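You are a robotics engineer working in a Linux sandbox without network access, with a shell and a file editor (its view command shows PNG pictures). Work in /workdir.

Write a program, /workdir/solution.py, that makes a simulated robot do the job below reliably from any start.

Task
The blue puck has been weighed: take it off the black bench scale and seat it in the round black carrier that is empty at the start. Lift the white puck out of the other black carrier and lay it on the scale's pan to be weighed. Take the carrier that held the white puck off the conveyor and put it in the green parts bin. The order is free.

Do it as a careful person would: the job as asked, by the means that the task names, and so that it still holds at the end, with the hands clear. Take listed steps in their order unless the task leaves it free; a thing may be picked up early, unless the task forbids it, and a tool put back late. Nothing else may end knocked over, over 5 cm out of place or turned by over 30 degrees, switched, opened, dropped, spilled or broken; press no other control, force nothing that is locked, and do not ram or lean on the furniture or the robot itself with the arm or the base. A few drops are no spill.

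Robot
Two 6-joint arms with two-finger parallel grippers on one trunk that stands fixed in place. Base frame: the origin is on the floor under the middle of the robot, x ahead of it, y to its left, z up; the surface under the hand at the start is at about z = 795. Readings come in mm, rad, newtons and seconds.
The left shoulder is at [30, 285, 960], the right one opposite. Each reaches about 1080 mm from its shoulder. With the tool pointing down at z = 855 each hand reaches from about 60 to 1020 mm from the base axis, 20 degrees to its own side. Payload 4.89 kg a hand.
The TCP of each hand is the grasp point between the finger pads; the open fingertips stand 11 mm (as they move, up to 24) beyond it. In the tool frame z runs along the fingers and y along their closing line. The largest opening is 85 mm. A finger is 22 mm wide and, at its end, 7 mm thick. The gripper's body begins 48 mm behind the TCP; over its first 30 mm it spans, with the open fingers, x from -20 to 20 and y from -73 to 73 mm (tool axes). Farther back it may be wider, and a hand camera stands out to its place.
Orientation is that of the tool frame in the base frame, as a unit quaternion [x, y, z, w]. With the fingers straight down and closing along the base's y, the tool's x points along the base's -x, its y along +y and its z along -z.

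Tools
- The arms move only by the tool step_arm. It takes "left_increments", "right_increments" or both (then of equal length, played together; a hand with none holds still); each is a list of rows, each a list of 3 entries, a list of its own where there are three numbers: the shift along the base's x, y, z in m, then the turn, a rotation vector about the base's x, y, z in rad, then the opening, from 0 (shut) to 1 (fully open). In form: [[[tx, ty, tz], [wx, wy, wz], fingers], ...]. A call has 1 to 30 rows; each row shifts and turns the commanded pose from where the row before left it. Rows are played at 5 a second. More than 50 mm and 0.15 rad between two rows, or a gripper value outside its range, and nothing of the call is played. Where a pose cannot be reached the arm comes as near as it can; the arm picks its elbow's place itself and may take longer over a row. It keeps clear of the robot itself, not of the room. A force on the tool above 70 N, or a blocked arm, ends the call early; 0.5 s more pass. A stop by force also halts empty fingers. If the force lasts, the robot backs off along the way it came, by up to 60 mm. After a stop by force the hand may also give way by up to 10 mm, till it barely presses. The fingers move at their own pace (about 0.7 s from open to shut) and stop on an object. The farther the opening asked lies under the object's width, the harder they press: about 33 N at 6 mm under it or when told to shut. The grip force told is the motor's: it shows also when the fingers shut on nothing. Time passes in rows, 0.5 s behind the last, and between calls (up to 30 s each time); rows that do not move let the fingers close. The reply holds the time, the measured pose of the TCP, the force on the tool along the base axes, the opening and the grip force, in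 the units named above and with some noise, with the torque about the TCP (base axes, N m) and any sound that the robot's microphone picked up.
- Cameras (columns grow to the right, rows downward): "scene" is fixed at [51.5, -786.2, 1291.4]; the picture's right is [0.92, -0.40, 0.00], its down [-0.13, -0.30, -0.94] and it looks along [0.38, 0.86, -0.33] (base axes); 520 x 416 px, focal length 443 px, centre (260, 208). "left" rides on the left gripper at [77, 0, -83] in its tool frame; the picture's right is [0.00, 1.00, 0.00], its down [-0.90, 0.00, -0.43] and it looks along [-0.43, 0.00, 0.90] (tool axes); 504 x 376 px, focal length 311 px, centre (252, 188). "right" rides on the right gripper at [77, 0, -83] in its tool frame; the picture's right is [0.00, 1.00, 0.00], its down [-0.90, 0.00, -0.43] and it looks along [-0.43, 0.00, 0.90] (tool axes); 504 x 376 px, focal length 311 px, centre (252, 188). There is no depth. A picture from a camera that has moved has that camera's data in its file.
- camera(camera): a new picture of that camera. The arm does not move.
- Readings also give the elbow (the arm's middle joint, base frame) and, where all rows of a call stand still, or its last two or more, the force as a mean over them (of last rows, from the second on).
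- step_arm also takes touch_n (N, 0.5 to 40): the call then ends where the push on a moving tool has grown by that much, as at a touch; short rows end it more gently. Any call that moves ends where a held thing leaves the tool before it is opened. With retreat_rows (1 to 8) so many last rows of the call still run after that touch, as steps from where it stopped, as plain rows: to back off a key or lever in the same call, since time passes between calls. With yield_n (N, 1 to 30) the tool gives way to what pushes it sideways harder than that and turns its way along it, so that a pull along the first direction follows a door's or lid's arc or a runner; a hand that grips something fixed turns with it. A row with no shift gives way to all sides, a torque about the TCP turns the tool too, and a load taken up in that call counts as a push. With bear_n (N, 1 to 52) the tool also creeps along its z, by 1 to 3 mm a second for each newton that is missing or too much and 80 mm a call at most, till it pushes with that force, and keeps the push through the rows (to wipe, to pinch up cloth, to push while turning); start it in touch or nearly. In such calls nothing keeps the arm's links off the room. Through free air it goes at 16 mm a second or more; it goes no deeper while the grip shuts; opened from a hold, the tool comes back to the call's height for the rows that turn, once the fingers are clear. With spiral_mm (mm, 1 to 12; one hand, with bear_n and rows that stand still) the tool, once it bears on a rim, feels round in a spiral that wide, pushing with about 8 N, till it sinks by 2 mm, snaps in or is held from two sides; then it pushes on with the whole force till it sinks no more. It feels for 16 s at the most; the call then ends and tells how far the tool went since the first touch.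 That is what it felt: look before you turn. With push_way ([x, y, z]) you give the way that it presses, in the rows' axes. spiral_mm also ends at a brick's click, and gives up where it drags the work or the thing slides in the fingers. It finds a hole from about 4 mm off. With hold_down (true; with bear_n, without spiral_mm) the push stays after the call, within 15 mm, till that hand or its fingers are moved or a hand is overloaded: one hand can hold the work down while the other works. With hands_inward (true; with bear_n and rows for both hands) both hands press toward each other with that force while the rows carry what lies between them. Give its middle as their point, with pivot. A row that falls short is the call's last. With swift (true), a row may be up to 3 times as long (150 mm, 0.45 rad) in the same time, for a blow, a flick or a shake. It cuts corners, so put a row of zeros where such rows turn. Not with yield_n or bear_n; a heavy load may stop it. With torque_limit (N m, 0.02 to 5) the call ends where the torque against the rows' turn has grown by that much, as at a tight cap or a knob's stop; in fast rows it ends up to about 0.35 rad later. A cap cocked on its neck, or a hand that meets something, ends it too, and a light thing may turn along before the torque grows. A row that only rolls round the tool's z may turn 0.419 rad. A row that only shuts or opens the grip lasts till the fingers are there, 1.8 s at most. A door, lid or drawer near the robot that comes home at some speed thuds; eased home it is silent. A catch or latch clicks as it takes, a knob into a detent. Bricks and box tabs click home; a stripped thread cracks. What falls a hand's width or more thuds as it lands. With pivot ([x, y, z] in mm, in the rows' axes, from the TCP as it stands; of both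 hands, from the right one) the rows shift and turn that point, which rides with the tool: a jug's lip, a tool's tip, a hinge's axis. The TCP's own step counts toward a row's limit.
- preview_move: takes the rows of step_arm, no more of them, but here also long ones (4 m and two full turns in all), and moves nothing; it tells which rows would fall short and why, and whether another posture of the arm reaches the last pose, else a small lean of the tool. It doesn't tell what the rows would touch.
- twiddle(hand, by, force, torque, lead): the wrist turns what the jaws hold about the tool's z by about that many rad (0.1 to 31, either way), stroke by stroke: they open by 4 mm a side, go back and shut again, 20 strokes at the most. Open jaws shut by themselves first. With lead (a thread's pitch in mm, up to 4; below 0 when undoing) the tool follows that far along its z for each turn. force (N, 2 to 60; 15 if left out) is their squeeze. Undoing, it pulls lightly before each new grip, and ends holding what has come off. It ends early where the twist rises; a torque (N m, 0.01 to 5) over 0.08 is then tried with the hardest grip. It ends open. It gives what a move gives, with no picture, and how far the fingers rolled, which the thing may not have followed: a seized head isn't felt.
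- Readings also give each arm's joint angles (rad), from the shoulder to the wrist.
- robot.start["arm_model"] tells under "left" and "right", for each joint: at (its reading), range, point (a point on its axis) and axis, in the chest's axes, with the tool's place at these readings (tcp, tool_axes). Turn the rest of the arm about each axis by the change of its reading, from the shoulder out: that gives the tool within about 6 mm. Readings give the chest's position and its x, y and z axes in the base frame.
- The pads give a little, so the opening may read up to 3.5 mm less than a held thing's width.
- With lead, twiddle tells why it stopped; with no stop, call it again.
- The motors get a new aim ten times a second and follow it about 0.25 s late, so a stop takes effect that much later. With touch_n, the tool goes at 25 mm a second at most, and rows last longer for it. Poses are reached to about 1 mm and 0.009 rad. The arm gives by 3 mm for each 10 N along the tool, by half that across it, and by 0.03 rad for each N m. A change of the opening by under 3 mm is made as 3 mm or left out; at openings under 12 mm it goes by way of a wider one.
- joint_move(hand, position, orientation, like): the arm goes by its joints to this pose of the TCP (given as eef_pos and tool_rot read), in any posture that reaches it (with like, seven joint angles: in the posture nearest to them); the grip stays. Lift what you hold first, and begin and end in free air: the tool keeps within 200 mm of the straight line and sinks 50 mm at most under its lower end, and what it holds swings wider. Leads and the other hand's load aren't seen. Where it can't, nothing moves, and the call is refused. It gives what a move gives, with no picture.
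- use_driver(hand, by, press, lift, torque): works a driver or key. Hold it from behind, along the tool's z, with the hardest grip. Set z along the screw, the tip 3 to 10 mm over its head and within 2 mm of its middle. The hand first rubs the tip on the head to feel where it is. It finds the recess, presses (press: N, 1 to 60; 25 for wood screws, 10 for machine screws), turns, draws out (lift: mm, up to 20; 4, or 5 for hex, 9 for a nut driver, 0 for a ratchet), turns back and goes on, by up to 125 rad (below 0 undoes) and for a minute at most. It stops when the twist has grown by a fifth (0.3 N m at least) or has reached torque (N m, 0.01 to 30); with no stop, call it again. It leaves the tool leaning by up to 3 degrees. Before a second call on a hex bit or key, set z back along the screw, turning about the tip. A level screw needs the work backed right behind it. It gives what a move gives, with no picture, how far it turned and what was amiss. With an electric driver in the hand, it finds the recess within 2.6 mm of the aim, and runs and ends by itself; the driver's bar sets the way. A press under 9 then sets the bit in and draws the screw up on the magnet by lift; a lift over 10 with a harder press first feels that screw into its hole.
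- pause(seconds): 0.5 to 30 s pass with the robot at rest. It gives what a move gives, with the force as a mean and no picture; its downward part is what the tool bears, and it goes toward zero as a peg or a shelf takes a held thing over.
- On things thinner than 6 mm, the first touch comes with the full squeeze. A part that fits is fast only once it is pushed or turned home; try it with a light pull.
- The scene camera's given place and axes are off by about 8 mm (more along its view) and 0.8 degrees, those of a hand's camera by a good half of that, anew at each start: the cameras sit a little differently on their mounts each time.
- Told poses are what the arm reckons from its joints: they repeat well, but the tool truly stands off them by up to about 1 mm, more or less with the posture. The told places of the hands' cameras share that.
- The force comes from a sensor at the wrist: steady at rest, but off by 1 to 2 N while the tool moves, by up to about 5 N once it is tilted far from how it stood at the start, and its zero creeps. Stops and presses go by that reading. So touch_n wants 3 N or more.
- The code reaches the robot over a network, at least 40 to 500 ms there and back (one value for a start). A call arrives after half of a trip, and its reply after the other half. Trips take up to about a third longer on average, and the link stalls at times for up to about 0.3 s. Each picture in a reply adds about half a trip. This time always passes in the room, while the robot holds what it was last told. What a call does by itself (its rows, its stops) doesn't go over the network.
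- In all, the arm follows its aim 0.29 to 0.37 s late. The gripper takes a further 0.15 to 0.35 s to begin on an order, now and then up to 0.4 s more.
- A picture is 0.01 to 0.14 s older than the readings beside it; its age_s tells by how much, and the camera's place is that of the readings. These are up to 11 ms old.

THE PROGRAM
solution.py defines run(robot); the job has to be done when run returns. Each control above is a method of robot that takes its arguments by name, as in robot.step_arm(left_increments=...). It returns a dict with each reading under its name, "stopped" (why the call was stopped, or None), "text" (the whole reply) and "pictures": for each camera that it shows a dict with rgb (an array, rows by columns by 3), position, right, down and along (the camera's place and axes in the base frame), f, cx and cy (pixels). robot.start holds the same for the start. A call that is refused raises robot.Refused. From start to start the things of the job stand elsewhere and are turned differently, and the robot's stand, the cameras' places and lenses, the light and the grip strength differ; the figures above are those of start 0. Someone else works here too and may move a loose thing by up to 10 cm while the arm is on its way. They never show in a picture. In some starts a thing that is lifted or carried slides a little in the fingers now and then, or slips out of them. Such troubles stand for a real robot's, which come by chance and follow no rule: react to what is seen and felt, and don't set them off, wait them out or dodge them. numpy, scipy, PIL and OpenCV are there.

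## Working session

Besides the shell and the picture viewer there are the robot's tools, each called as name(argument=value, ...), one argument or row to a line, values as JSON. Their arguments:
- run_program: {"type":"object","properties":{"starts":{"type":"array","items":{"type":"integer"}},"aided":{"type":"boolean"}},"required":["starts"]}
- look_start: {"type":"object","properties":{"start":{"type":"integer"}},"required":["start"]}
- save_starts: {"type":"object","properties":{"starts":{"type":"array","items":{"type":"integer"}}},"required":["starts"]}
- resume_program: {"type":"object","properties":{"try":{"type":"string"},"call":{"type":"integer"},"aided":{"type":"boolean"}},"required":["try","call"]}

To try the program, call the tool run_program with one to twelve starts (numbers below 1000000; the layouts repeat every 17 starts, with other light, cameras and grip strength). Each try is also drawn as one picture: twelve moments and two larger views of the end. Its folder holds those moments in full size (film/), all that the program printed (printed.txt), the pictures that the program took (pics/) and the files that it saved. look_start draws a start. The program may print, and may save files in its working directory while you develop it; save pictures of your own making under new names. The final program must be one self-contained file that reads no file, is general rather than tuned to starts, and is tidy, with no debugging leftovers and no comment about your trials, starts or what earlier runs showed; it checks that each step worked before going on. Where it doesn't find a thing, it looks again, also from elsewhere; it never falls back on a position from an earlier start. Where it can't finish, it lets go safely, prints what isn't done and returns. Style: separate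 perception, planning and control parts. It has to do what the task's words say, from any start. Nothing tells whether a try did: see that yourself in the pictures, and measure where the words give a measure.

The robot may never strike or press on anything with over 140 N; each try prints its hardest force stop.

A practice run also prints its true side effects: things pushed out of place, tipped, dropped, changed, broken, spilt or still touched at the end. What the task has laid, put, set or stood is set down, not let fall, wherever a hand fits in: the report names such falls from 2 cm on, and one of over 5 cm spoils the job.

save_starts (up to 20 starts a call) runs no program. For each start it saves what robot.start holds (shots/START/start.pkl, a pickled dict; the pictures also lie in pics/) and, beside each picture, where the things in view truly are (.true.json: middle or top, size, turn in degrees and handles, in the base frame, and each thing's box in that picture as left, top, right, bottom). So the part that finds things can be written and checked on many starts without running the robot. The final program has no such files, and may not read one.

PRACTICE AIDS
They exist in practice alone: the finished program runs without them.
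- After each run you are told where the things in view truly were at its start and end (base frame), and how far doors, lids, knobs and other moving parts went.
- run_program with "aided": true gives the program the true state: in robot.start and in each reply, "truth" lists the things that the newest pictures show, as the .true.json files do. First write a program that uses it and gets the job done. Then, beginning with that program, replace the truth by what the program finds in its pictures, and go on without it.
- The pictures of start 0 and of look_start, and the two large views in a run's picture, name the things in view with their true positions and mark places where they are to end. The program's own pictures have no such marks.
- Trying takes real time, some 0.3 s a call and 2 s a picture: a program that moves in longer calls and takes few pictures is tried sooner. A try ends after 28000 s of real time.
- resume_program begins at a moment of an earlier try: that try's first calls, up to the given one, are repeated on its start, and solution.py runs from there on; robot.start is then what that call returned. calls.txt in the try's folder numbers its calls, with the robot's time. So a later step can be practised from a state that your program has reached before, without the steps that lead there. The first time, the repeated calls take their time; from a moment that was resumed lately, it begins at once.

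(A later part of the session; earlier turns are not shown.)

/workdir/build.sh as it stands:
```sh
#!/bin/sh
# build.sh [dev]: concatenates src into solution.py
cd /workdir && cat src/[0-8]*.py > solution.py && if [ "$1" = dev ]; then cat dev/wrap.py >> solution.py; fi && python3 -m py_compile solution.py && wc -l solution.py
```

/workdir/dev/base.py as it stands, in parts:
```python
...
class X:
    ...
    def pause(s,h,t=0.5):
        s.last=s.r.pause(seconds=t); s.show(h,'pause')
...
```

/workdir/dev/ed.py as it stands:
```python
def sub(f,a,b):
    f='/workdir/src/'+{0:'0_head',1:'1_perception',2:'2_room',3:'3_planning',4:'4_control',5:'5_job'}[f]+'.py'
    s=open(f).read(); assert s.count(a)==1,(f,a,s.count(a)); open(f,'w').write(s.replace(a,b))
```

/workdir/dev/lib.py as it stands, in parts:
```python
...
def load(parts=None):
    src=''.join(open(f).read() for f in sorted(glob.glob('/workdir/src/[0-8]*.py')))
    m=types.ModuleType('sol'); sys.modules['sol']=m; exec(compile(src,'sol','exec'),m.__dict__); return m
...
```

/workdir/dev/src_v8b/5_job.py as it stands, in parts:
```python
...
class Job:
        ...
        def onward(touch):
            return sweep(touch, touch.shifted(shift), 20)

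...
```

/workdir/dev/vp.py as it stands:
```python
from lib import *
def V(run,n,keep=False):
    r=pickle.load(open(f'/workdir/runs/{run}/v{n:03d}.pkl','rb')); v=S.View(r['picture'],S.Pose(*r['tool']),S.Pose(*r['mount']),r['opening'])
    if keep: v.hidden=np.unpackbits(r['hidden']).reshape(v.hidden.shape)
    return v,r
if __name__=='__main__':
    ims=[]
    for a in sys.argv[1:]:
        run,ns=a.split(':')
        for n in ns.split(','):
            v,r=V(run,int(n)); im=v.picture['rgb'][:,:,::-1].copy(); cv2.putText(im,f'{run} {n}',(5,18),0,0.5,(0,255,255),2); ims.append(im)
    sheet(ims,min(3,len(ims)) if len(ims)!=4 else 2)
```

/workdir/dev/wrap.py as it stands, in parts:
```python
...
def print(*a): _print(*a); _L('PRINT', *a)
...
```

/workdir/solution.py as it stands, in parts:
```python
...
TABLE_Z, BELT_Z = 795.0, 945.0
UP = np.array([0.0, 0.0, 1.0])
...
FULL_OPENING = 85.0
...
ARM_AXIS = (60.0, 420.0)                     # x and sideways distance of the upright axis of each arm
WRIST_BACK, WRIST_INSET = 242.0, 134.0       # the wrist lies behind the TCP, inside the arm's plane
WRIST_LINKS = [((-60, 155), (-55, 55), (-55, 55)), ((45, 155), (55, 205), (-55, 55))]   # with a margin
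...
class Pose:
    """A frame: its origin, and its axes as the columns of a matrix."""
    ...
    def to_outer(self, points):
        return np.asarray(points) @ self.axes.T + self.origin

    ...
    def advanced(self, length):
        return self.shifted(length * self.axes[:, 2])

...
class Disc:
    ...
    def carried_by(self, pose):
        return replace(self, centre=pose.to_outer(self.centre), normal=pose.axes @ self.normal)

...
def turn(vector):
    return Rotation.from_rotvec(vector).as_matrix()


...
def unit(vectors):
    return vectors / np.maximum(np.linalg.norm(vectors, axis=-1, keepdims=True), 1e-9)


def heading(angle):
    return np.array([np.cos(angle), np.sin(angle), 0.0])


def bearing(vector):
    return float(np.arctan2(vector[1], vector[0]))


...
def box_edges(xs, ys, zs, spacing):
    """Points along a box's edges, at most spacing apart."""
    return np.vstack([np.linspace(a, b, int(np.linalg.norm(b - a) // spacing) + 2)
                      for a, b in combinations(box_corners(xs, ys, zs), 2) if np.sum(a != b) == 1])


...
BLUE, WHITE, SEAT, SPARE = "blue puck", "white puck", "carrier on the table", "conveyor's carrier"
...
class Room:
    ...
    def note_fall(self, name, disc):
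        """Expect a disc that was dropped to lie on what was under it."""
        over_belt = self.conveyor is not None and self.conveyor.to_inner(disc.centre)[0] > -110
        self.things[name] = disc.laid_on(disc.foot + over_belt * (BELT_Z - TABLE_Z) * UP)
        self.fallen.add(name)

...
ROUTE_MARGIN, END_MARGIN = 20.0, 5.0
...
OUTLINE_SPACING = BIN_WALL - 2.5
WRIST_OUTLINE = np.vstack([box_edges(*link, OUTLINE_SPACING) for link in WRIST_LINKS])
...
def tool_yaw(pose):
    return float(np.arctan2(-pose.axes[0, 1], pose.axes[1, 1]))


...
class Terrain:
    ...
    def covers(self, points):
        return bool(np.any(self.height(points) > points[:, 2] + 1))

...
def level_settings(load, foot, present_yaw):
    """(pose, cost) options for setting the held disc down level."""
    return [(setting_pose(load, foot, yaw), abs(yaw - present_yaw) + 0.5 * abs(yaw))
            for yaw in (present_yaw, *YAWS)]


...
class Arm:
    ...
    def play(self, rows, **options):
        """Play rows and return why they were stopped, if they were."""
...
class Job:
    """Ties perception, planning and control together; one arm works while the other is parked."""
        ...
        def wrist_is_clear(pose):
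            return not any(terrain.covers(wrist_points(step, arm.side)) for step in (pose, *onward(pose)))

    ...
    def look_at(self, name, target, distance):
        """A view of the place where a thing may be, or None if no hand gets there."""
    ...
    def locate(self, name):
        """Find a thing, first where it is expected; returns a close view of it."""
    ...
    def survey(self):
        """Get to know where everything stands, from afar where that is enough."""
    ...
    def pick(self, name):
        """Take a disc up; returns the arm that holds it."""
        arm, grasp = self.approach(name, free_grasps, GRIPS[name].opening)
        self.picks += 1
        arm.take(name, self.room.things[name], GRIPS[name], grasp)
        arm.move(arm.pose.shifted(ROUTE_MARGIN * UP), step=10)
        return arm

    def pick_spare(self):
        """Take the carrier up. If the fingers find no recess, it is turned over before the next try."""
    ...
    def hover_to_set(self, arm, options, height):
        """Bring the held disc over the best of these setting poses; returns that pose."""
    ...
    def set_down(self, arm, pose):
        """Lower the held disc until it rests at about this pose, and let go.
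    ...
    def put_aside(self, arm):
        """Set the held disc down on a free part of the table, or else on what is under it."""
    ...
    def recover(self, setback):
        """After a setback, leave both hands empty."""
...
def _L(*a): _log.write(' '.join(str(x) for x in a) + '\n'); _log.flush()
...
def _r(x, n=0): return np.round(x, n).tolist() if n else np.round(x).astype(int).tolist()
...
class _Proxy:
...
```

View /workdir/runs/074_start146/film.png

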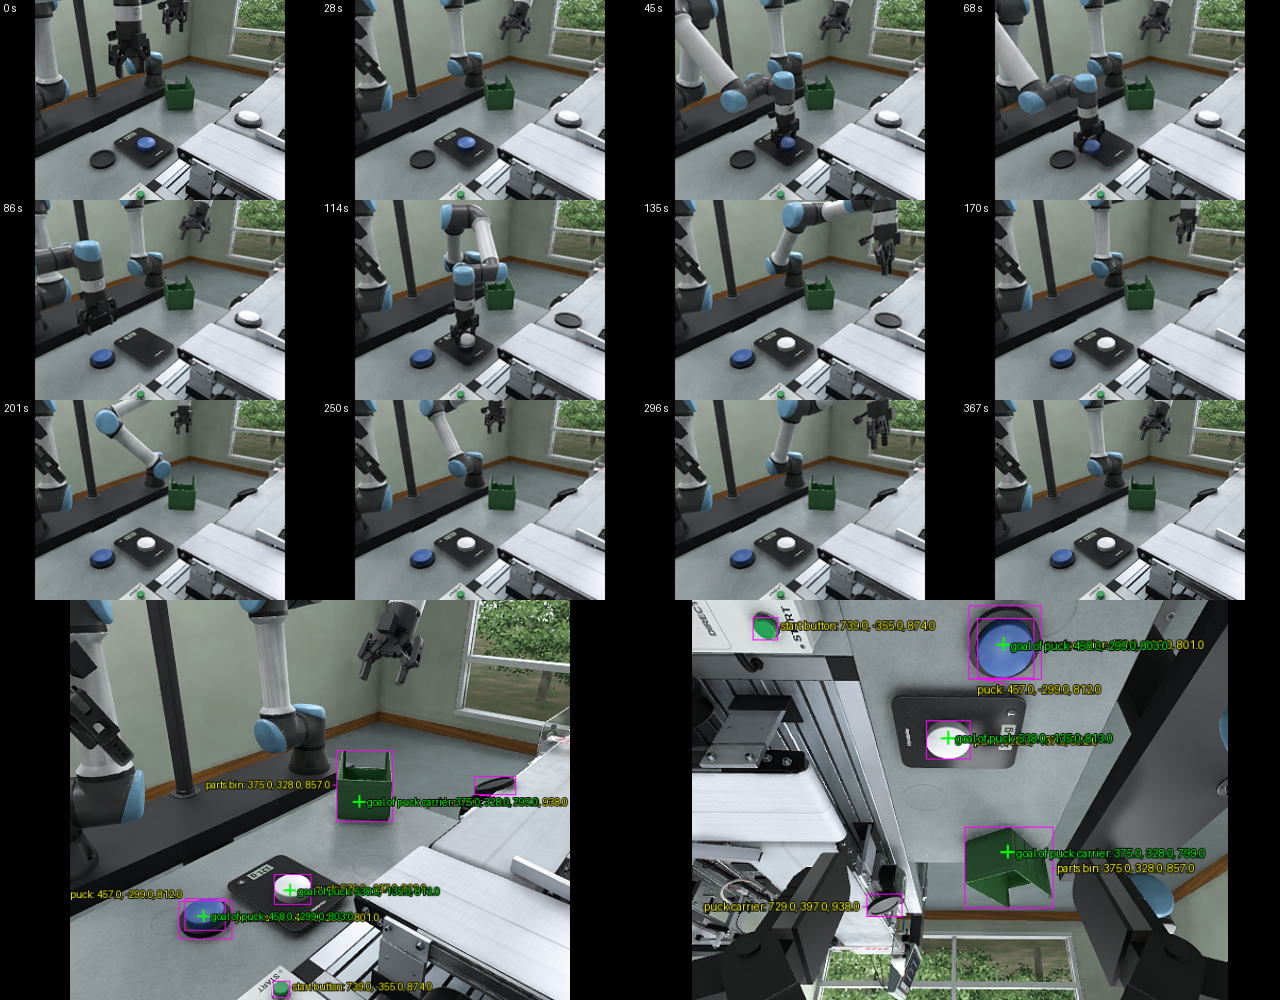

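```bash
cd /workdir; cat > dev/t30.py <<'E'
import glob,re,sys, numpy as np, ast
rows=[]
for run in sorted(glob.glob('/workdir/runs/0[2-9]*_start*')):
    if run.split('/')[-1][:3] not in sys.argv[1:]: continue
    try: L=open(run+'/log.txt').read().split('\n')
    except: continue
    W=None
    for i,l in enumerate(L):
        m=re.match(r"   spot white puck (\[.*?\])",l)
        if m and W is None: W=np.array(ast.literal_eval(m[1]))*[1,1,0]
        m=re.match(r"PRINT Setback: the (.*) slipped",l)
        if m and m[1]!='blue puck':
            p=re.search(r"(\[[-\d., ]+\]) yaw (-?\d+)",L[i-1]); 
            if not p: continue
            tcp=np.array(ast.literal_eval(p[1]))-W
            land=None
            for k in L[i:]:
                mm=re.match(r"   spot "+m[1]+r" (\[.*?\]) tilt (\d+)",k)
                if mm: land=((np.array(ast.literal_eval(mm[1]))-W).round().astype(int).tolist(),int(mm[2])); break
            up=False
            for k in L[i+1:]:
                if k.startswith('PRINT'): up='met something' in k; break
            rows.append((m[1][:5],tcp.round().astype(int).tolist(),land,'UPSIDE' if up else '',run.split('/')[-1]))
for r in sorted(rows,key=lambda r:(r[0],-r[1][0])): print(*r)
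E
python3 dev/t30.py 026 028 031 042 062 067 068 074; ls runs/074_start146/film
```

```text
conve [-16, 204, 1009] ([4, 109, 951], 0)  067_start124
conve [-27, 11, 1009] ([-4, 27, 952], 0)  067_start127
conve [-37, 23, 998] ([1, 2, 951], 0)  067_start129
conve [-37, -22, 998] ([2, -1, 950], 0)  074_start153
conve [-39, 22, 999] ([0, 3, 951], 0)  031_start69
conve [-39, 21, 998] ([0, 2, 952], 0)  042_start106
conve [-56, 16, 1009] ([-17, 21, 950], 0)  074_start153
conve [-57, 95, 1009] ([-20, 81, 952], 0)  067_start118
conve [-58, 61, 1002] ([-13, 34, 952], 0)  028_start50
conve [-74, 132, 1001] ([-14, 48, 953], 0)  026_start45
conve [-76, 148, 1008] ([-33, 84, 951], 0)  031_start70
conve [-94, 120, 1009] ([-50, 96, 951], 0)  062_start116
conve [-107, 47, 1013] ([-71, 63, 950], 0)  074_start153
conve [-130, 288, 1011] None  074_start146
conve [-147, 72, 1008] ([-120, -4, 801], 0)  068_start140
conve [-178, -22, 1003] ([-153, 6, 799], 0) UPSIDE 068_start139
conve [-189, 137, 824] ([-152, 183, 798], 1)  042_start109
conve [-195, 74, 1002] ([-152, -6, 801], 0) UPSIDE 067_start131
conve [-196, 137, 826] ([-159, 175, 800], 0) UPSIDE 042_start109
conve [-200, 88, 1003] ([-294, -101, 802], 0)  067_start114
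conve [-218, -20, 895] ([-280, -20, 804], 0)  068_start140
conve [-224, -33, 1003] ([-126, -23, 801], 0) UPSIDE 028_start49
conve [-224, 65, 908] ([-204, 17, 800], 0)  042_start110
conve [-248, 159, 826] ([-185, 159, 800], 3) UPSIDE 042_start109
conve [-272, 18, 961] ([-252, 15, 802], 0) UPSIDE 068_start140
conve [-277, 25, 1002] ([-192, -1, 800], 0)  042_start110
conve [-281, 94, 984] ([-282, 60, 801], 0)  068_start140
conve [-292, 112, 1001] ([-192, 21, 801], 0) UPSIDE 068_start137
conve [-301, 73, 986] None  042_start106
conve [-306, 132, 864] ([-286, 107, 802], 0)  067_start125
conve [-323, 61, 1002] ([-298, 106, 801], 0)  067_start125
conve [-332, 145, 1003] ([-272, 87, 801], 0)  042_start106
conve [-336, -115, 848] ([-305, -84, 801], 0)  031_start66
conve [-345, 121, 1002] ([-379, 116, 807], 0)  042_start103
conve [-362, 93, 1003] ([-299, 67, 801], 0)  031_start68
conve [-366, 170, 1004] ([-382, 185, 807], 0)  067_start130
conve [-369, 98, 1002] ([-353, 119, 807], 0)  068_start137
conve [-392, -113, 1002] ([-303, -84, 800], 0)  031_start66
conve [-403, 145, 1003] ([-418, 165, 807], 0)  068_start138
conve [-406, 217, 853] ([-402, 193, 806], 0)  028_start56
conve [-430, 187, 1002] ([-213, 158, 798], 0) UPSIDE 042_start109
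conve [-442, 187, 1002] ([-446, 164, 807], 0)  067_start126
conve [-443, 166, 926] ([-462, 179, 806], 0)  042_start111
conve [-450, 15, 918] ([-492, 30, 807], 0)  031_start63
conve [-486, -7, 1002] ([-534, 16, 808], 0)  028_start50
white [2, -1, 995] ([1, 1, 963], 0)  074_start153
white [-1, 0, 994] ([0, 0, 963], 0)  042_start110
white [-18, 42, 997] ([-20, 58, 965], 15)  026_start40
white [-61, 28, 1000] ([-17, 41, 968], 0)  026_start40
white [-106, -47, 994] ([-36, -27, 966], 0)  028_start56
white [-107, -32, 988] ([-77, -14, 960], 0)  042_start103
white [-110, -49, 988] ([-73, -20, 962], 0)  031_start70
white [-111, -39, 986] ([-74, -19, 960], 20)  031_start62
white [-117, -20, 986] ([-58, -13, 947], 9)  042_start109
white [-122, -42, 988] ([-60, -35, 801], 0)  074_start150
white [-135, -41, 987] None  067_start118
white [-156, -18, 981] None  031_start70
white [-158, -46, 987] ([-112, -34, 803], 0)  031_start63
white [-171, -53, 901] ([-166, -51, 803], 0)  062_start113
white [-180, -78, 933] ([-196, -139, 803], 0)  067_start129
white [-180, -80, 902] ([-185, -80, 802], 0)  074_start147
white [-184, -56, 886] ([-169, -52, 803], 0)  068_start135
white [-189, -56, 885] ([-174, -51, 802], 0)  067_start124
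white [-196, -104, 851] ([-191, -114, 803], 0)  067_start124
white [-199, -90, 884] ([-175, -81, 805], 38)  026_start36
white [-205, -120, 855] ([-183, -106, 804], 0)  031_start66
white [-219, -76, 834] ([-217, -79, 803], 0)  026_start40
white [-223, -121, 860] ([-186, -71, 803], 0)  031_start62
white [-227, -100, 866] ([-217, -76, 803], 0)  026_start40
white [-236, -188, 855] ([-204, -136, 802], 0)  067_start124
white [-253, -165, 854] ([-203, -94, 802], 0)  031_start64
white [-279, -192, 854] ([-237, -110, 802], 0)  042_start103
white [-282, -199, 853] ([-235, -117, 803], 0)  068_start138
white [-304, -249, 856] ([-273, -218, 822], 0)  068_start141
00_0s.png
01_28s.png
02_45s.png
03_68s.png
04_86s.png
05_114s.png
06_135s.png
07_170s.png
08_201s.png
09_250s.png
10_296s.png
11_367s.png
```

```bash
cd /workdir/dev; python3 vp.py 074_start146:23,24,25 074_start150:16,17,18
```

```text
(no output)
```

View /workdir/dev/z.png

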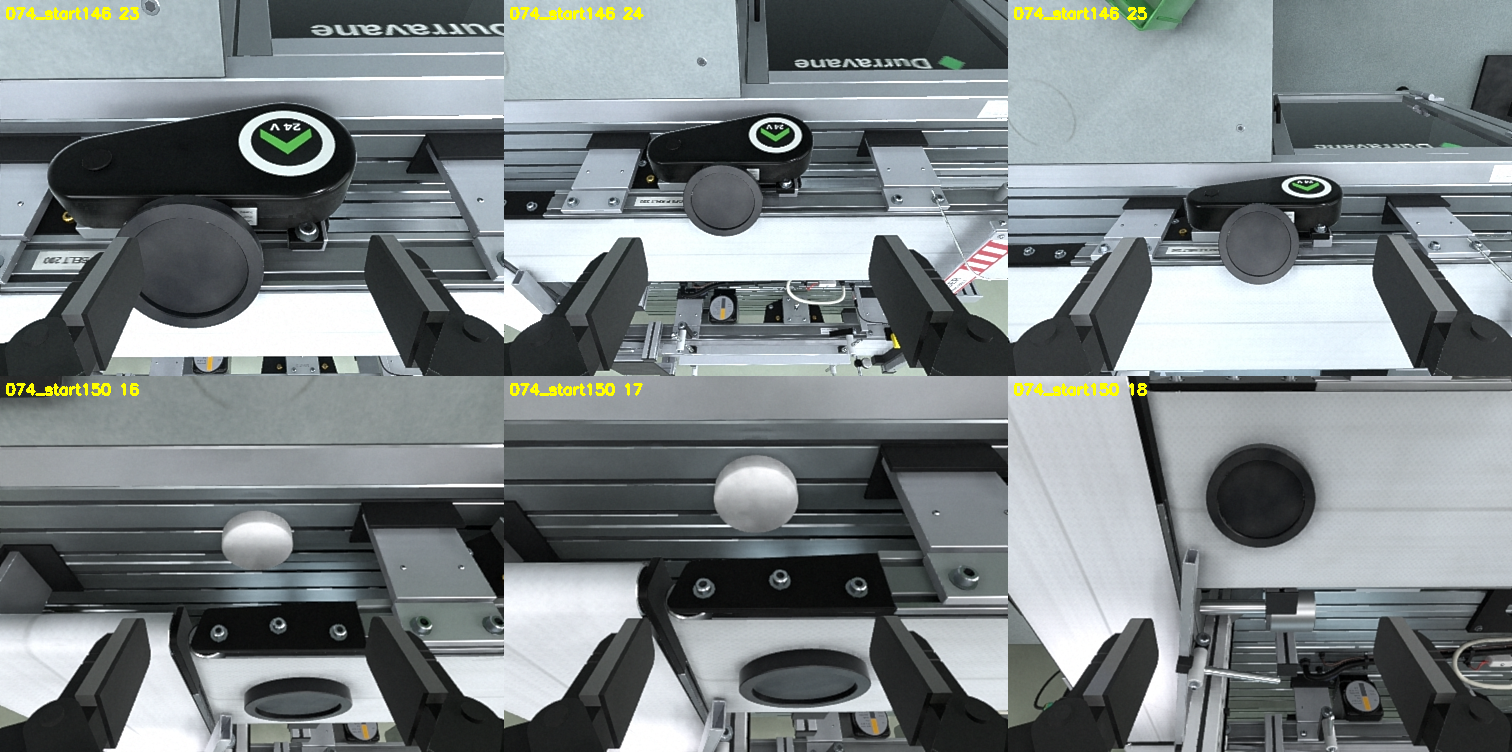

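```bash
cd /workdir; python3 -c "
from PIL import Image
ims=[Image.open(f'runs/074_start146/film/{n}.png') for n in ('07_170s','08_201s','09_250s')]
w,h=ims[0].size; M=Image.new('RGB',(w*3,h)); [M.paste(i,(k*w,0)) for k,i in enumerate(ims)]; M.save('dev/z.png'); print(w,h)"; awk '$2 ~ /^t1[6-9][0-9]\.|^t2[0-4][0-9]\./ || ($2=="PIC" && $1>150 && $1<215)' runs/074_start146/log.txt | cut -c1-130; cat dev/exp_drop.py
```

```text
640 400
141 t164.3 left 5  [515.7, 440.3, 1131.4] yaw 0 tip 25 F [1.0, 1.3, 0.2] o 84.7 
145 t168.6 left 4  [570.6, 399.6, 1175.8] yaw 0 tip 0 F [-0.2, 1.1, -0.2] o 84.7 
150 t173.4 left 5  [749.0, 419.9, 1217.2] yaw 0 tip 11 F [0.2, 1.1, -0.5] o 84.7 
152 PIC 26 left [748.6, 420.1, 1217.6]  | 
155 t179.8 left 6  [748.3, 160.0, 1217.9] yaw 0 tip 12 F [0.7, 1.7, 0.9] o 84.7 
157 PIC 27 left [748.3, 160.0, 1217.9]  | 
159 t185.9 left 10  [350.6, 270.2, 1175.8] yaw 0 tip 0 F [-0.5, 1.4, 0.3] o 84.7 
161 PIC 28 left [351.0, 270.2, 1175.7]  | 
163 t191.6 left 7  [570.3, 49.4, 1175.9] yaw 0 tip 0 F [0.5, 1.1, -0.2] o 84.7 
165 PIC 29 left [570.6, 49.6, 1175.6]  | 
167 t197.9 left 12  [251.5, 478.5, 1175.0] yaw 0 tip 0 F [0.6, 0.7, 0.5] o 84.7 
169 PIC 30 left [251.0, 478.9, 1175.6]  | 
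173 t205.6 left 17  [690.1, -119.4, 1192.5] yaw 0 tip 25 F [1.4, 1.4, -0.4] o 84.7 
175 PIC 31 left [690.1, -118.5, 1192.4]  | 
177 t212.0 left 11  [231.8, 47.6, 1176.9] yaw 0 tip 0 F [0.0, 0.7, 0.0] o 84.7 
179 PIC 32 left [231.9, 47.5, 1176.9]  | 
181 t219.1 left 14  [518.1, 174.2, 1209.8] yaw -90 tip 29 F [2.1, 0.6, 0.0] o 84.7 
183 t222.7 right 14  [375.8, -217.8, 1170.2] yaw 0 tip 0 F [0.7, 0.2, -0.2] o 85.3 
185 PIC 33 right [376.0, -217.7, 1170.2]  | 
187 t227.2 right 6  [576.5, -398.4, 1169.6] yaw 0 tip 0 F [0.2, 0.1, -0.4] o 85.3 
189 PIC 34 right [576.2, -398.2, 1169.3]  | 
191 t232.1 right 8  [236.3, -347.7, 1169.8] yaw 0 tip 0 F [0.2, -0.1, -0.2] o 85.3 
193 PIC 35 right [236.4, -347.6, 1169.8]  | 
195 t237.5 right 8  [406.2, -619.1, 1170.6] yaw 0 tip 0 F [-0.3, 0.5, -0.2] o 85.3 
197 PIC 36 right [405.9, -618.6, 1170.3]  | 
199 t244.2 right 14  [517.9, -434.8, 1207.5] yaw 90 tip 29 F [-0.2, -0.8, 0.1] o 85.3 
201 t247.9 left 14  [320.3, 312.7, 1187.4] yaw 0 tip 0 F [0.1, 0.5, 0.4] o 84.7 
203 PIC 37 left [320.3, 312.8, 1187.3]  | 
210 PIC 38 right [473.0, -297.5, 960.3]  | 
214 PIC 39 right [491.7, -297.8, 895.9]  | 


def run(robot):
  try:
    import random
    P = _Proxy(robot); job = Job(P); room = job.room
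    job.survey()
    rnd = random.Random(int(abs(robot.start['left_eef_pos'][0])*1000) + int(robot.start['pictures']['left']['rgb'].sum()))
    W = room.conveyor.origin
    for name in (WHITE, SPARE):
      for i in range(5):
        try:
            job.locate(name)
            arm = job.pick(name)
            if i:
                foot = W + UP*(BELT_Z - TABLE_Z + (8 if name == WHITE else 0)) + [-10, 0, 0]
                job.hover_to_set(arm, level_settings(arm.load, foot, tool_yaw(arm.pose)), ROUTE_MARGIN)
            goal = room.pan_middle() if name == WHITE else room.things[BIN].origin
            c = arm.load.carried_by(arm.pose).centre
            way = unit((goal - c) * [1, 1, 0]); R = arm.load.kind.radius
            xdrop = W[0] - 105 - rnd.uniform(-10, R)
            dist = (xdrop - c[0]) / way[0]
            n = max(1, int(round((dist - 55) / 30)))
            rows = [[(way * (dist - 55) / n / 1000).tolist(), [0, 0, 0], 0.0]] * n
            rows += [[(way * 0.03).tolist(), [0, 0, 0], 1.0 if name == WHITE else 0.35]] * 4
            arm.opening_asked = FULL_OPENING if name == WHITE else 30
            held = arm.load; arm.load = None
            arm.play(rows)
            room.note_fall(name, held.carried_by(arm.pose))
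            P.pause(seconds=4)
            _L('DROP', name, round(xdrop - W[0]))
            job.locate(name)
            d = room.things[name]
            _L('FOUND', name, _r(d.centre - W), round(np.degrees(d.tilt)), [t for t in P.truth if t['name'] == ('puck' if name == WHITE else 'puck carrier') and np.linalg.norm(np.array(t['centre']) - d.centre) < 20])
        except Impasse as e:
            _L('IMPASSE', name, e); job.recover(e); break
        except Missed as e:
            _L('MISSED', name, e); job.recover(e); break
        except Setback as e:
            job.recover(e)
  except Exception: print(_tb.format_exc()[-900:])
def print(*a): _L('PRINT', *a)
```

View /workdir/dev/z.png

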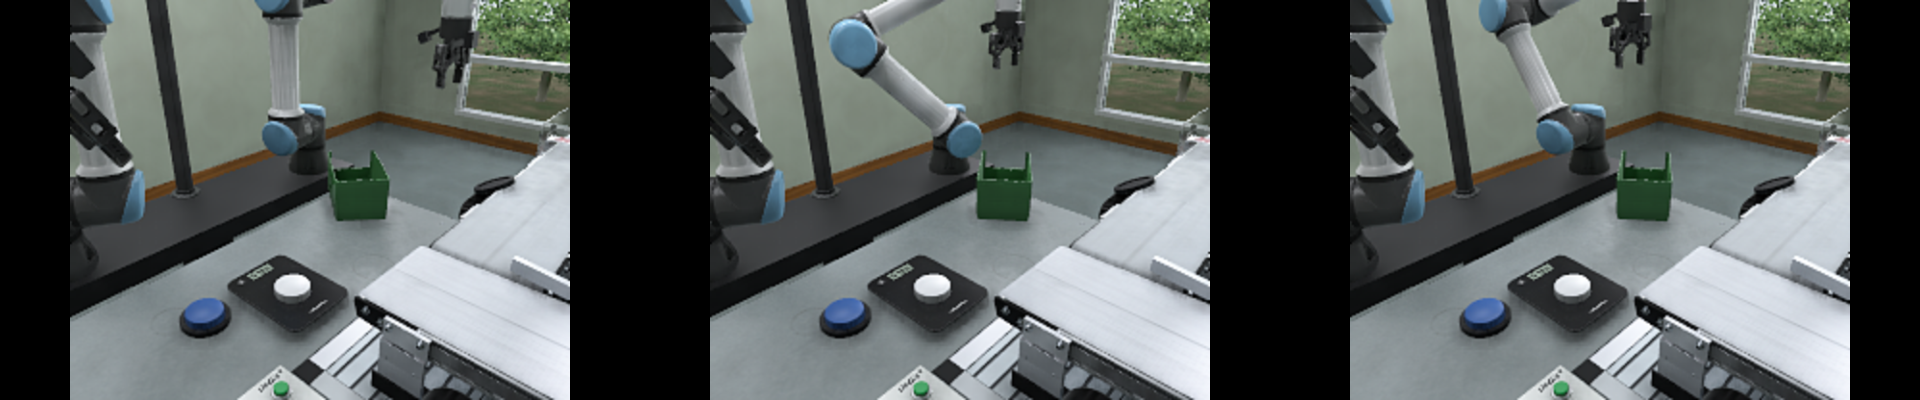

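```bash
cd /workdir/dev; PYTHONPATH=. python3 - <<'E'
from ed import sub
sub(0,'''WRIST_LINKS = [((-60, 155), (-55, 55), (-55, 55)), ((45, 155), (55, 205), (-55, 55))]   # with a margin
''','''WRIST_LINKS = [((-60, 155), (-55, 55), (-55, 55)), ((45, 155), (55, 205), (-55, 55))]   # with a margin
SHOULDER = ((-210, 0), (-55, 55), (895, 960))                # out of the arm's plane, along it, and up
''')
sub(3,'''WRIST_OUTLINE = np.vstack([box_edges(*link, OUTLINE_SPACING) for link in WRIST_LINKS])
''','''WRIST_OUTLINE = np.vstack([box_edges(*link, OUTLINE_SPACING) for link in WRIST_LINKS])
SHOULDER_OUTLINE = box_edges(*SHOULDER, OUTLINE_SPACING)
''')
sub(3,'''def wrist_points(pose, side):
    """Points that outline the links between hand and forearm, which hang low when the hand leans."""
    origin = pose.advanced(-WRIST_BACK).origin
    reach = origin[:2] - np.multiply(ARM_AXIS, (1, side))
    outward = heading(bearing(reach) + side * np.arccos(max(-1, -WRIST_INSET / np.linalg.norm(reach))))
    backward = side * unit(np.cross(outward, pose.axes[:, 2]))
    axes = np.column_stack([backward, outward, np.cross(backward, outward)])
    return Pose(origin, axes).to_outer(WRIST_OUTLINE)
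''','''def arm_frame(pose, side):
    """The frame on the floor that turns with the arm about its upright axis; x points out of its plane."""
    foot = np.array([ARM_AXIS[0], side * ARM_AXIS[1], 0.0])
    reach = (pose.advanced(-WRIST_BACK).origin - foot)[:2]
    yaw = bearing(reach) + side * np.arccos(max(-1, -WRIST_INSET / np.linalg.norm(reach)))
    return Pose(foot, turn(UP * yaw))


def wrist_points(pose, side):
    """Points that outline the links between hand and forearm, which hang low when the hand leans."""
    outward = arm_frame(pose, side).axes[:, 0]
    backward = side * unit(np.cross(outward, pose.axes[:, 2]))
    axes = np.column_stack([backward, outward, np.cross(backward, outward)])
    return Pose(pose.advanced(-WRIST_BACK).origin, axes).to_outer(WRIST_OUTLINE)


def link_points(pose, side):
    """The wrist's points and those of the shoulder, which may swing in over the table."""
    return np.vstack([wrist_points(pose, side), arm_frame(pose, side).to_outer(SHOULDER_OUTLINE)])
''')
sub(5,'''        def wrist_is_clear(pose):
            return not any(terrain.covers(wrist_points(step, arm.side)) for step in (pose, *onward(pose)))

        for pose in islice(filter(wrist_is_clear, poses), 16):''','''        def arm_is_clear(pose):
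            return not any(terrain.covers(link_points(step, arm.side)) for step in (pose, *onward(pose)))

        for pose in islice(filter(arm_is_clear, poses), 16):''')
E
cat > exp_gate.py <<'E'


def run(robot):
  try:
    import random
    P = _Proxy(robot); job = Job(P); room = job.room
    job.survey()
    rnd = random.Random(int(abs(robot.start['left_eef_pos'][0])*1000) + int(robot.start['pictures']['left']['rgb'].sum()))
    W = room.conveyor.origin
    for name, count in ((WHITE, 5), (SPARE, 3)):
      done = 0
      for i in range(count + 4):
        if done == count: break
        try:
            job.locate(name)
            arm = job.pick(name) if name == WHITE else job.pick_spare()
            foot = W + UP*(BELT_Z - TABLE_Z + (8 if name == WHITE else 0)) + [-20, 122, 0]
            job.hover_to_set(arm, level_settings(arm.load, foot, tool_yaw(arm.pose)), ROUTE_MARGIN)
            c = arm.load.carried_by(arm.pose).centre
            way = -heading(0); R = arm.load.kind.radius
            xdrop = W[0] - 105 - rnd.uniform(-10, R - 10)
            dist = (xdrop - c[0]) / way[0]
            n = max(1, int(round((dist - 55) / 30)))
            rows = [[(way * (dist - 55) / n / 1000).tolist(), [0, 0, 0], 0.0]] * n
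            rows += [[(way * 0.03).tolist(), [0, 0, 0], 1.0 if name == WHITE else 0.35]] * 4
            arm.opening_asked = FULL_OPENING if name == WHITE else 30
            held = arm.load; arm.load = None
            arm.play(rows)
            room.note_fall(name, held.carried_by(arm.pose))
            P.pause(seconds=2); done += 1
            job.look_at(name, W + [-140, 122, 0], 420)
            _L('DROP', name, round(xdrop - W[0]), [(_r(np.array(t['centre']) - W * [1, 1, 0]), t.get('tilt')) for t in P.truth if t['name'] == ('puck' if name == WHITE else 'puck carrier')])
            job.locate(name)
            d = room.things[name]
            _L('FOUND', name, _r(d.centre - W * [1, 1, 0]), round(np.degrees(d.tilt)))
        except Impasse as e:
            _L('IMPASSE', name, e); job.recover(e); break
        except Setback as e:
            job.recover(e)
      if name == WHITE:
        try:
            job.locate(name); arm = job.pick(name); job.put_aside(arm) if False else job.set_down(arm, job.hover_to_set(arm, level_settings(arm.load, W + [-440, -400, 0], 0), ROUTE_MARGIN))
        except Setback as e: job.recover(e)
  except Exception: print(_tb.format_exc()[-900:])
def print(*a): _L('PRINT', *a)
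E
cd ..; ./build.sh dev; cat dev/exp_gate.py >> solution.py; python3 -m py_compile solution.py
```

```text
1907 solution.py
```

run_program(
  starts=[0,3,4,13],
  aided=true,
)

```text
start 0: the program ran to its end; ended at 508 s after 391 calls; force stops 0; side effects: none; picture: runs/075_start0/film.png
truly, at the start (base frame, mm): puck middle [488.0, -135.0, 822.0], turned -90.0 degrees; carrier top [266.0, -159.0, 803.0], turned 57.0 degrees; puck middle [796.0, 114.0, 963.0], turned -90.0 degrees; bench scale pan top [488.0, -135.0, 813.0], turned -90.0 degrees; puck carrier middle [796.0, 114.0, 952.0], turned -90.0 degrees; good bin top [332.0, 181.0, 799.0], turned -175.0 degrees; start button middle [689.0, -355.0, 874.0], slid to -0.0 (shut 0.0, open 4.0); stop button middle [689.0, -417.0, 874.0], slid to -0.0 (shut 0.0, open 4.0); reset button middle [689.0, -479.0, 874.0], slid to -0.0 (shut 0.0, open 4.0); direction switch middle [790.0, -370.0, 881.0], turned to -30.0 degrees (shut -30.0, open 30.0); jog button middle [689.0, -541.0, 874.0], slid to -0.0 (shut 0.0, open 4.0); camera hold switch middle [790.0, -465.0, 881.0], turned to -30.0 degrees (shut -30.0, open 30.0); parts bin middle [332.0, 181.0, 857.0], turned -175.0 degrees; read button middle [689.0, -603.0, 874.0], slid to -0.0 (shut 0.0, open 4.0); speed dial middle [790.0, -560.0, 881.0], turned to 0.0 degrees (shut -60.0, open 60.0); bench scale middle [470.0, -135.0, 804.0], turned -90.0 degrees
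truly, at the end (base frame, mm): puck middle [488.0, -135.0, 822.0], turned -90.0 degrees; carrier top [266.0, -159.0, 803.0], turned 57.0 degrees; puck middle [727.0, 235.0, 955.0], turned -62.0 degrees; bench scale pan top [488.0, -135.0, 813.0], turned -90.0 degrees; puck carrier middle [489.0, 38.0, 801.0], turned -172.0 degrees; bench scale middle [470.0, -135.0, 804.0], turned -90.0 degrees; bench scale tare button middle [384.0, -190.0, 814.0], slid to -0.0 (shut 0.0, open 2.0); parts bin middle [332.0, 181.0, 857.0], turned -175.0 degrees; puck carrier middle [266.0, -159.0, 801.0], turned 57.0 degrees; start button middle [689.0, -355.0, 874.0], slid to -0.0 (shut 0.0, open 4.0)
truly, parts that move: start button slides from 0 (shut) to 4 (open) mm: -0 at the start, -0 to -0 on the way, -0 at the end; stop button slides from 0 (shut) to 4 (open) mm: -0 at the start, -0 to -0 on the way, -0 at the end; reset button slides from 0 (shut) to 4 (open) mm: -0 at the start, -0 to -0 on the way, -0 at the end; direction switch turns from -30 (shut) to 30 (open) degrees: -30 at the start, -30 to -30 on the way, -30 at the end; jog button slides from 0 (shut) to 4 (open) mm: -0 at the start, -0 to -0 on the way, -0 at the end; camera hold switch turns from -30 (shut) to 30 (open) degrees: -30 at the start, -30 to -30 on the way, -30 at the end; read button slides from 0 (shut) to 4 (open) mm: -0 at the start, -0 to -0 on the way, -0 at the end; speed dial turns from -60 (shut) to 60 (open) degrees: 0 at the start, 0 to 0 on the way, 0 at the end

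start 3: the program ran to its end; ended at 404 s after 311 calls; force stops 0; side effects: none; picture: runs/075_start3/film.png
truly, at the start (base frame, mm): puck middle [538.0, -85.0, 822.0], turned -90.0 degrees; carrier top [483.0, -320.0, 803.0], turned -7.0 degrees; puck middle [846.0, 164.0, 963.0], turned -90.0 degrees; bench scale pan top [538.0, -85.0, 813.0], turned -90.0 degrees; puck carrier middle [846.0, 164.0, 952.0], turned -90.0 degrees; good bin top [488.0, 154.0, 799.0], turned -163.0 degrees; parts bin middle [488.0, 154.0, 857.0], turned -163.0 degrees; bench scale tare button middle [434.0, -140.0, 814.0], slid to -0.0 (shut 0.0, open 2.0); start button middle [739.0, -305.0, 874.0], slid to -0.0 (shut 0.0, open 4.0); bench scale middle [520.0, -85.0, 804.0], turned -90.0 degrees; puck carrier middle [483.0, -320.0, 801.0], turned -7.0 degrees; stop button middle [739.0, -367.0, 874.0], slid to -0.0 (shut 0.0, open 4.0)
truly, at the end (base frame, mm): puck middle [538.0, -85.0, 822.0], turned -90.0 degrees; carrier top [483.0, -320.0, 803.0], turned -7.0 degrees; puck middle [407.0, -236.0, 804.0], turned -96.0 degrees; bench scale pan top [538.0, -85.0, 813.0], turned -90.0 degrees; parts bin middle [488.0, 154.0, 857.0], turned -163.0 degrees
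truly, parts that move: bench scale tare button slides from 0 (shut) to 2 (open) mm: -0 at the start, -0 to -0 on the way, -0 at the end; start button slides from 0 (shut) to 4 (open) mm: -0 at the start, -0 to -0 on the way, -0 at the end; stop button slides from 0 (shut) to 4 (open) mm: -0 at the start, -0 to -0 on the way, -0 at the end; reset button slides from 0 (shut) to 4 (open) mm: -0 at the start, -0 to -0 on the way, -0 at the end; jog button slides from 0 (shut) to 4 (open) mm: -0 at the start, -0 to -0 on the way, -0 at the end; direction switch turns from -30 (shut) to 30 (open) degrees: -30 at the start, -30 to -30 on the way, -30 at the end; camera hold switch turns from -30 (shut) to 30 (open) degrees: -30 at the start, -30 to -30 on the way, -30 at the end; zero button slides from 0 (shut) to 4 (open) mm: -0 at the start, -0 to -0 on the way, -0 at the end

start 4: the program ran to its end; ended at 355 s after 259 calls; force stops 0; side effects: puck was dropped, not set down; picture: runs/075_start4/film.png
truly, at the start (base frame, mm): puck middle [538.0, -35.0, 822.0], turned -90.0 degrees; carrier top [428.0, -229.0, 803.0], turned 11.0 degrees; puck middle [846.0, 214.0, 963.0], turned -90.0 degrees; bench scale pan top [538.0, -35.0, 813.0], turned -90.0 degrees; puck carrier middle [846.0, 214.0, 952.0], turned -90.0 degrees; good bin top [465.0, 367.0, 799.0], turned 145.0 degrees; parts bin middle [465.0, 367.0, 857.0], turned 145.0 degrees; bench scale tare button middle [434.0, -90.0, 814.0], slid to -0.0 (shut 0.0, open 2.0)
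truly, at the end (base frame, mm): puck middle [538.0, -35.0, 822.0], turned -90.0 degrees; carrier top [428.0, -229.0, 803.0], turned 11.0 degrees; puck middle [638.0, 313.0, 804.0], turned -17.0 degrees; bench scale pan top [538.0, -35.0, 813.0], turned -90.0 degrees; puck carrier middle [588.0, 339.0, 813.0], turned -91.0 degrees; good bin top [460.0, 370.0, 799.0], turned 147.0 degrees; parts bin middle [460.0, 370.0, 857.0], turned 147.0 degrees; stop button middle [739.0, -317.0, 874.0], slid to -0.0 (shut 0.0, open 4.0); reset button middle [739.0, -379.0, 874.0], slid to -0.0 (shut 0.0, open 4.0); start button middle [739.0, -255.0, 874.0], slid to -0.0 (shut 0.0, open 4.0); jog button middle [739.0, -441.0, 874.0], slid to -0.0 (shut 0.0, open 4.0); read button middle [739.0, -503.0, 874.0], slid to -0.0 (shut 0.0, open 4.0); puck carrier middle [428.0, -229.0, 801.0], turned 11.0 degrees; bench scale middle [520.0, -35.0, 804.0], turned -90.0 degrees
truly, parts that move: bench scale tare button slides from 0 (shut) to 2 (open) mm: -0 at the start, -0 to -0 on the way, -0 at the end; stop button slides from 0 (shut) to 4 (open) mm: -0 at the start, -0 to -0 on the way, -0 at the end; reset button slides from 0 (shut) to 4 (open) mm: -0 at the start, -0 to -0 on the way, -0 at the end; start button slides from 0 (shut) to 4 (open) mm: -0 at the start, -0 to -0 on the way, -0 at the end; jog button slides from 0 (shut) to 4 (open) mm: -0 at the start, -0 to -0 on the way, -0 at the end; read button slides from 0 (shut) to 4 (open) mm: -0 at the start, -0 to -0 on the way, -0 at the end

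start 13: the program ran to its end; ended at 604 s after 369 calls; force stops 0; side effects: puck was dropped, not set down; picture: runs/075_start13/film.png
truly, at the start (base frame, mm): puck middle [588.0, -35.0, 822.0], turned -90.0 degrees; carrier top [640.0, -208.0, 803.0], turned -153.0 degrees; puck middle [896.0, 214.0, 963.0], turned -90.0 degrees; bench scale pan top [588.0, -35.0, 813.0], turned -90.0 degrees; puck carrier middle [896.0, 214.0, 952.0], turned -90.0 degrees; good bin top [500.0, 422.0, 799.0], turned -72.0 degrees; parts bin middle [500.0, 422.0, 857.0], turned -72.0 degrees; bench scale tare button middle [484.0, -90.0, 814.0], slid to -0.0 (shut 0.0, open 2.0); bench scale middle [570.0, -35.0, 804.0], turned -90.0 degrees
truly, at the end (base frame, mm): puck middle [588.0, -35.0, 822.0], turned -90.0 degrees; carrier top [640.0, -208.0, 803.0], turned -153.0 degrees; puck middle [459.0, -187.0, 804.0], turned 61.0 degrees; bench scale pan top [588.0, -35.0, 813.0], turned -90.0 degrees; puck carrier middle [781.0, 314.0, 845.0], turned -99.0 degrees; parts bin middle [500.0, 422.0, 857.0], turned -72.0 degrees
truly, parts that move: bench scale tare button slides from 0 (shut) to 2 (open) mm: -0 at the start, -0 to -0 on the way, -0 at the end; stop button slides from 0 (shut) to 4 (open) mm: -0 at the start, -0 to -0 on the way, -0 at the end; reset button slides from 0 (shut) to 4 (open) mm: -0 at the start, -0 to -0 on the way, -0 at the end; start button slides from 0 (shut) to 4 (open) mm: -0 at the start, -0 to -0 on the way, -0 at the end; jog button slides from 0 (shut) to 4 (open) mm: -0 at the start, -0 to -0 on the way, -0 at the end; direction switch turns from -30 (shut) to 30 (open) degrees: -30 at the start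, -30 to -30 on the way, -30 at the end; camera hold switch turns from -30 (shut) to 30 (open) degrees: -30 at the start, -30 to -30 on the way, -30 at the end; read button slides from 0 (shut) to 4 (open) mm: -0 at the start, -0 to -0 on the way, -0 at the end
```

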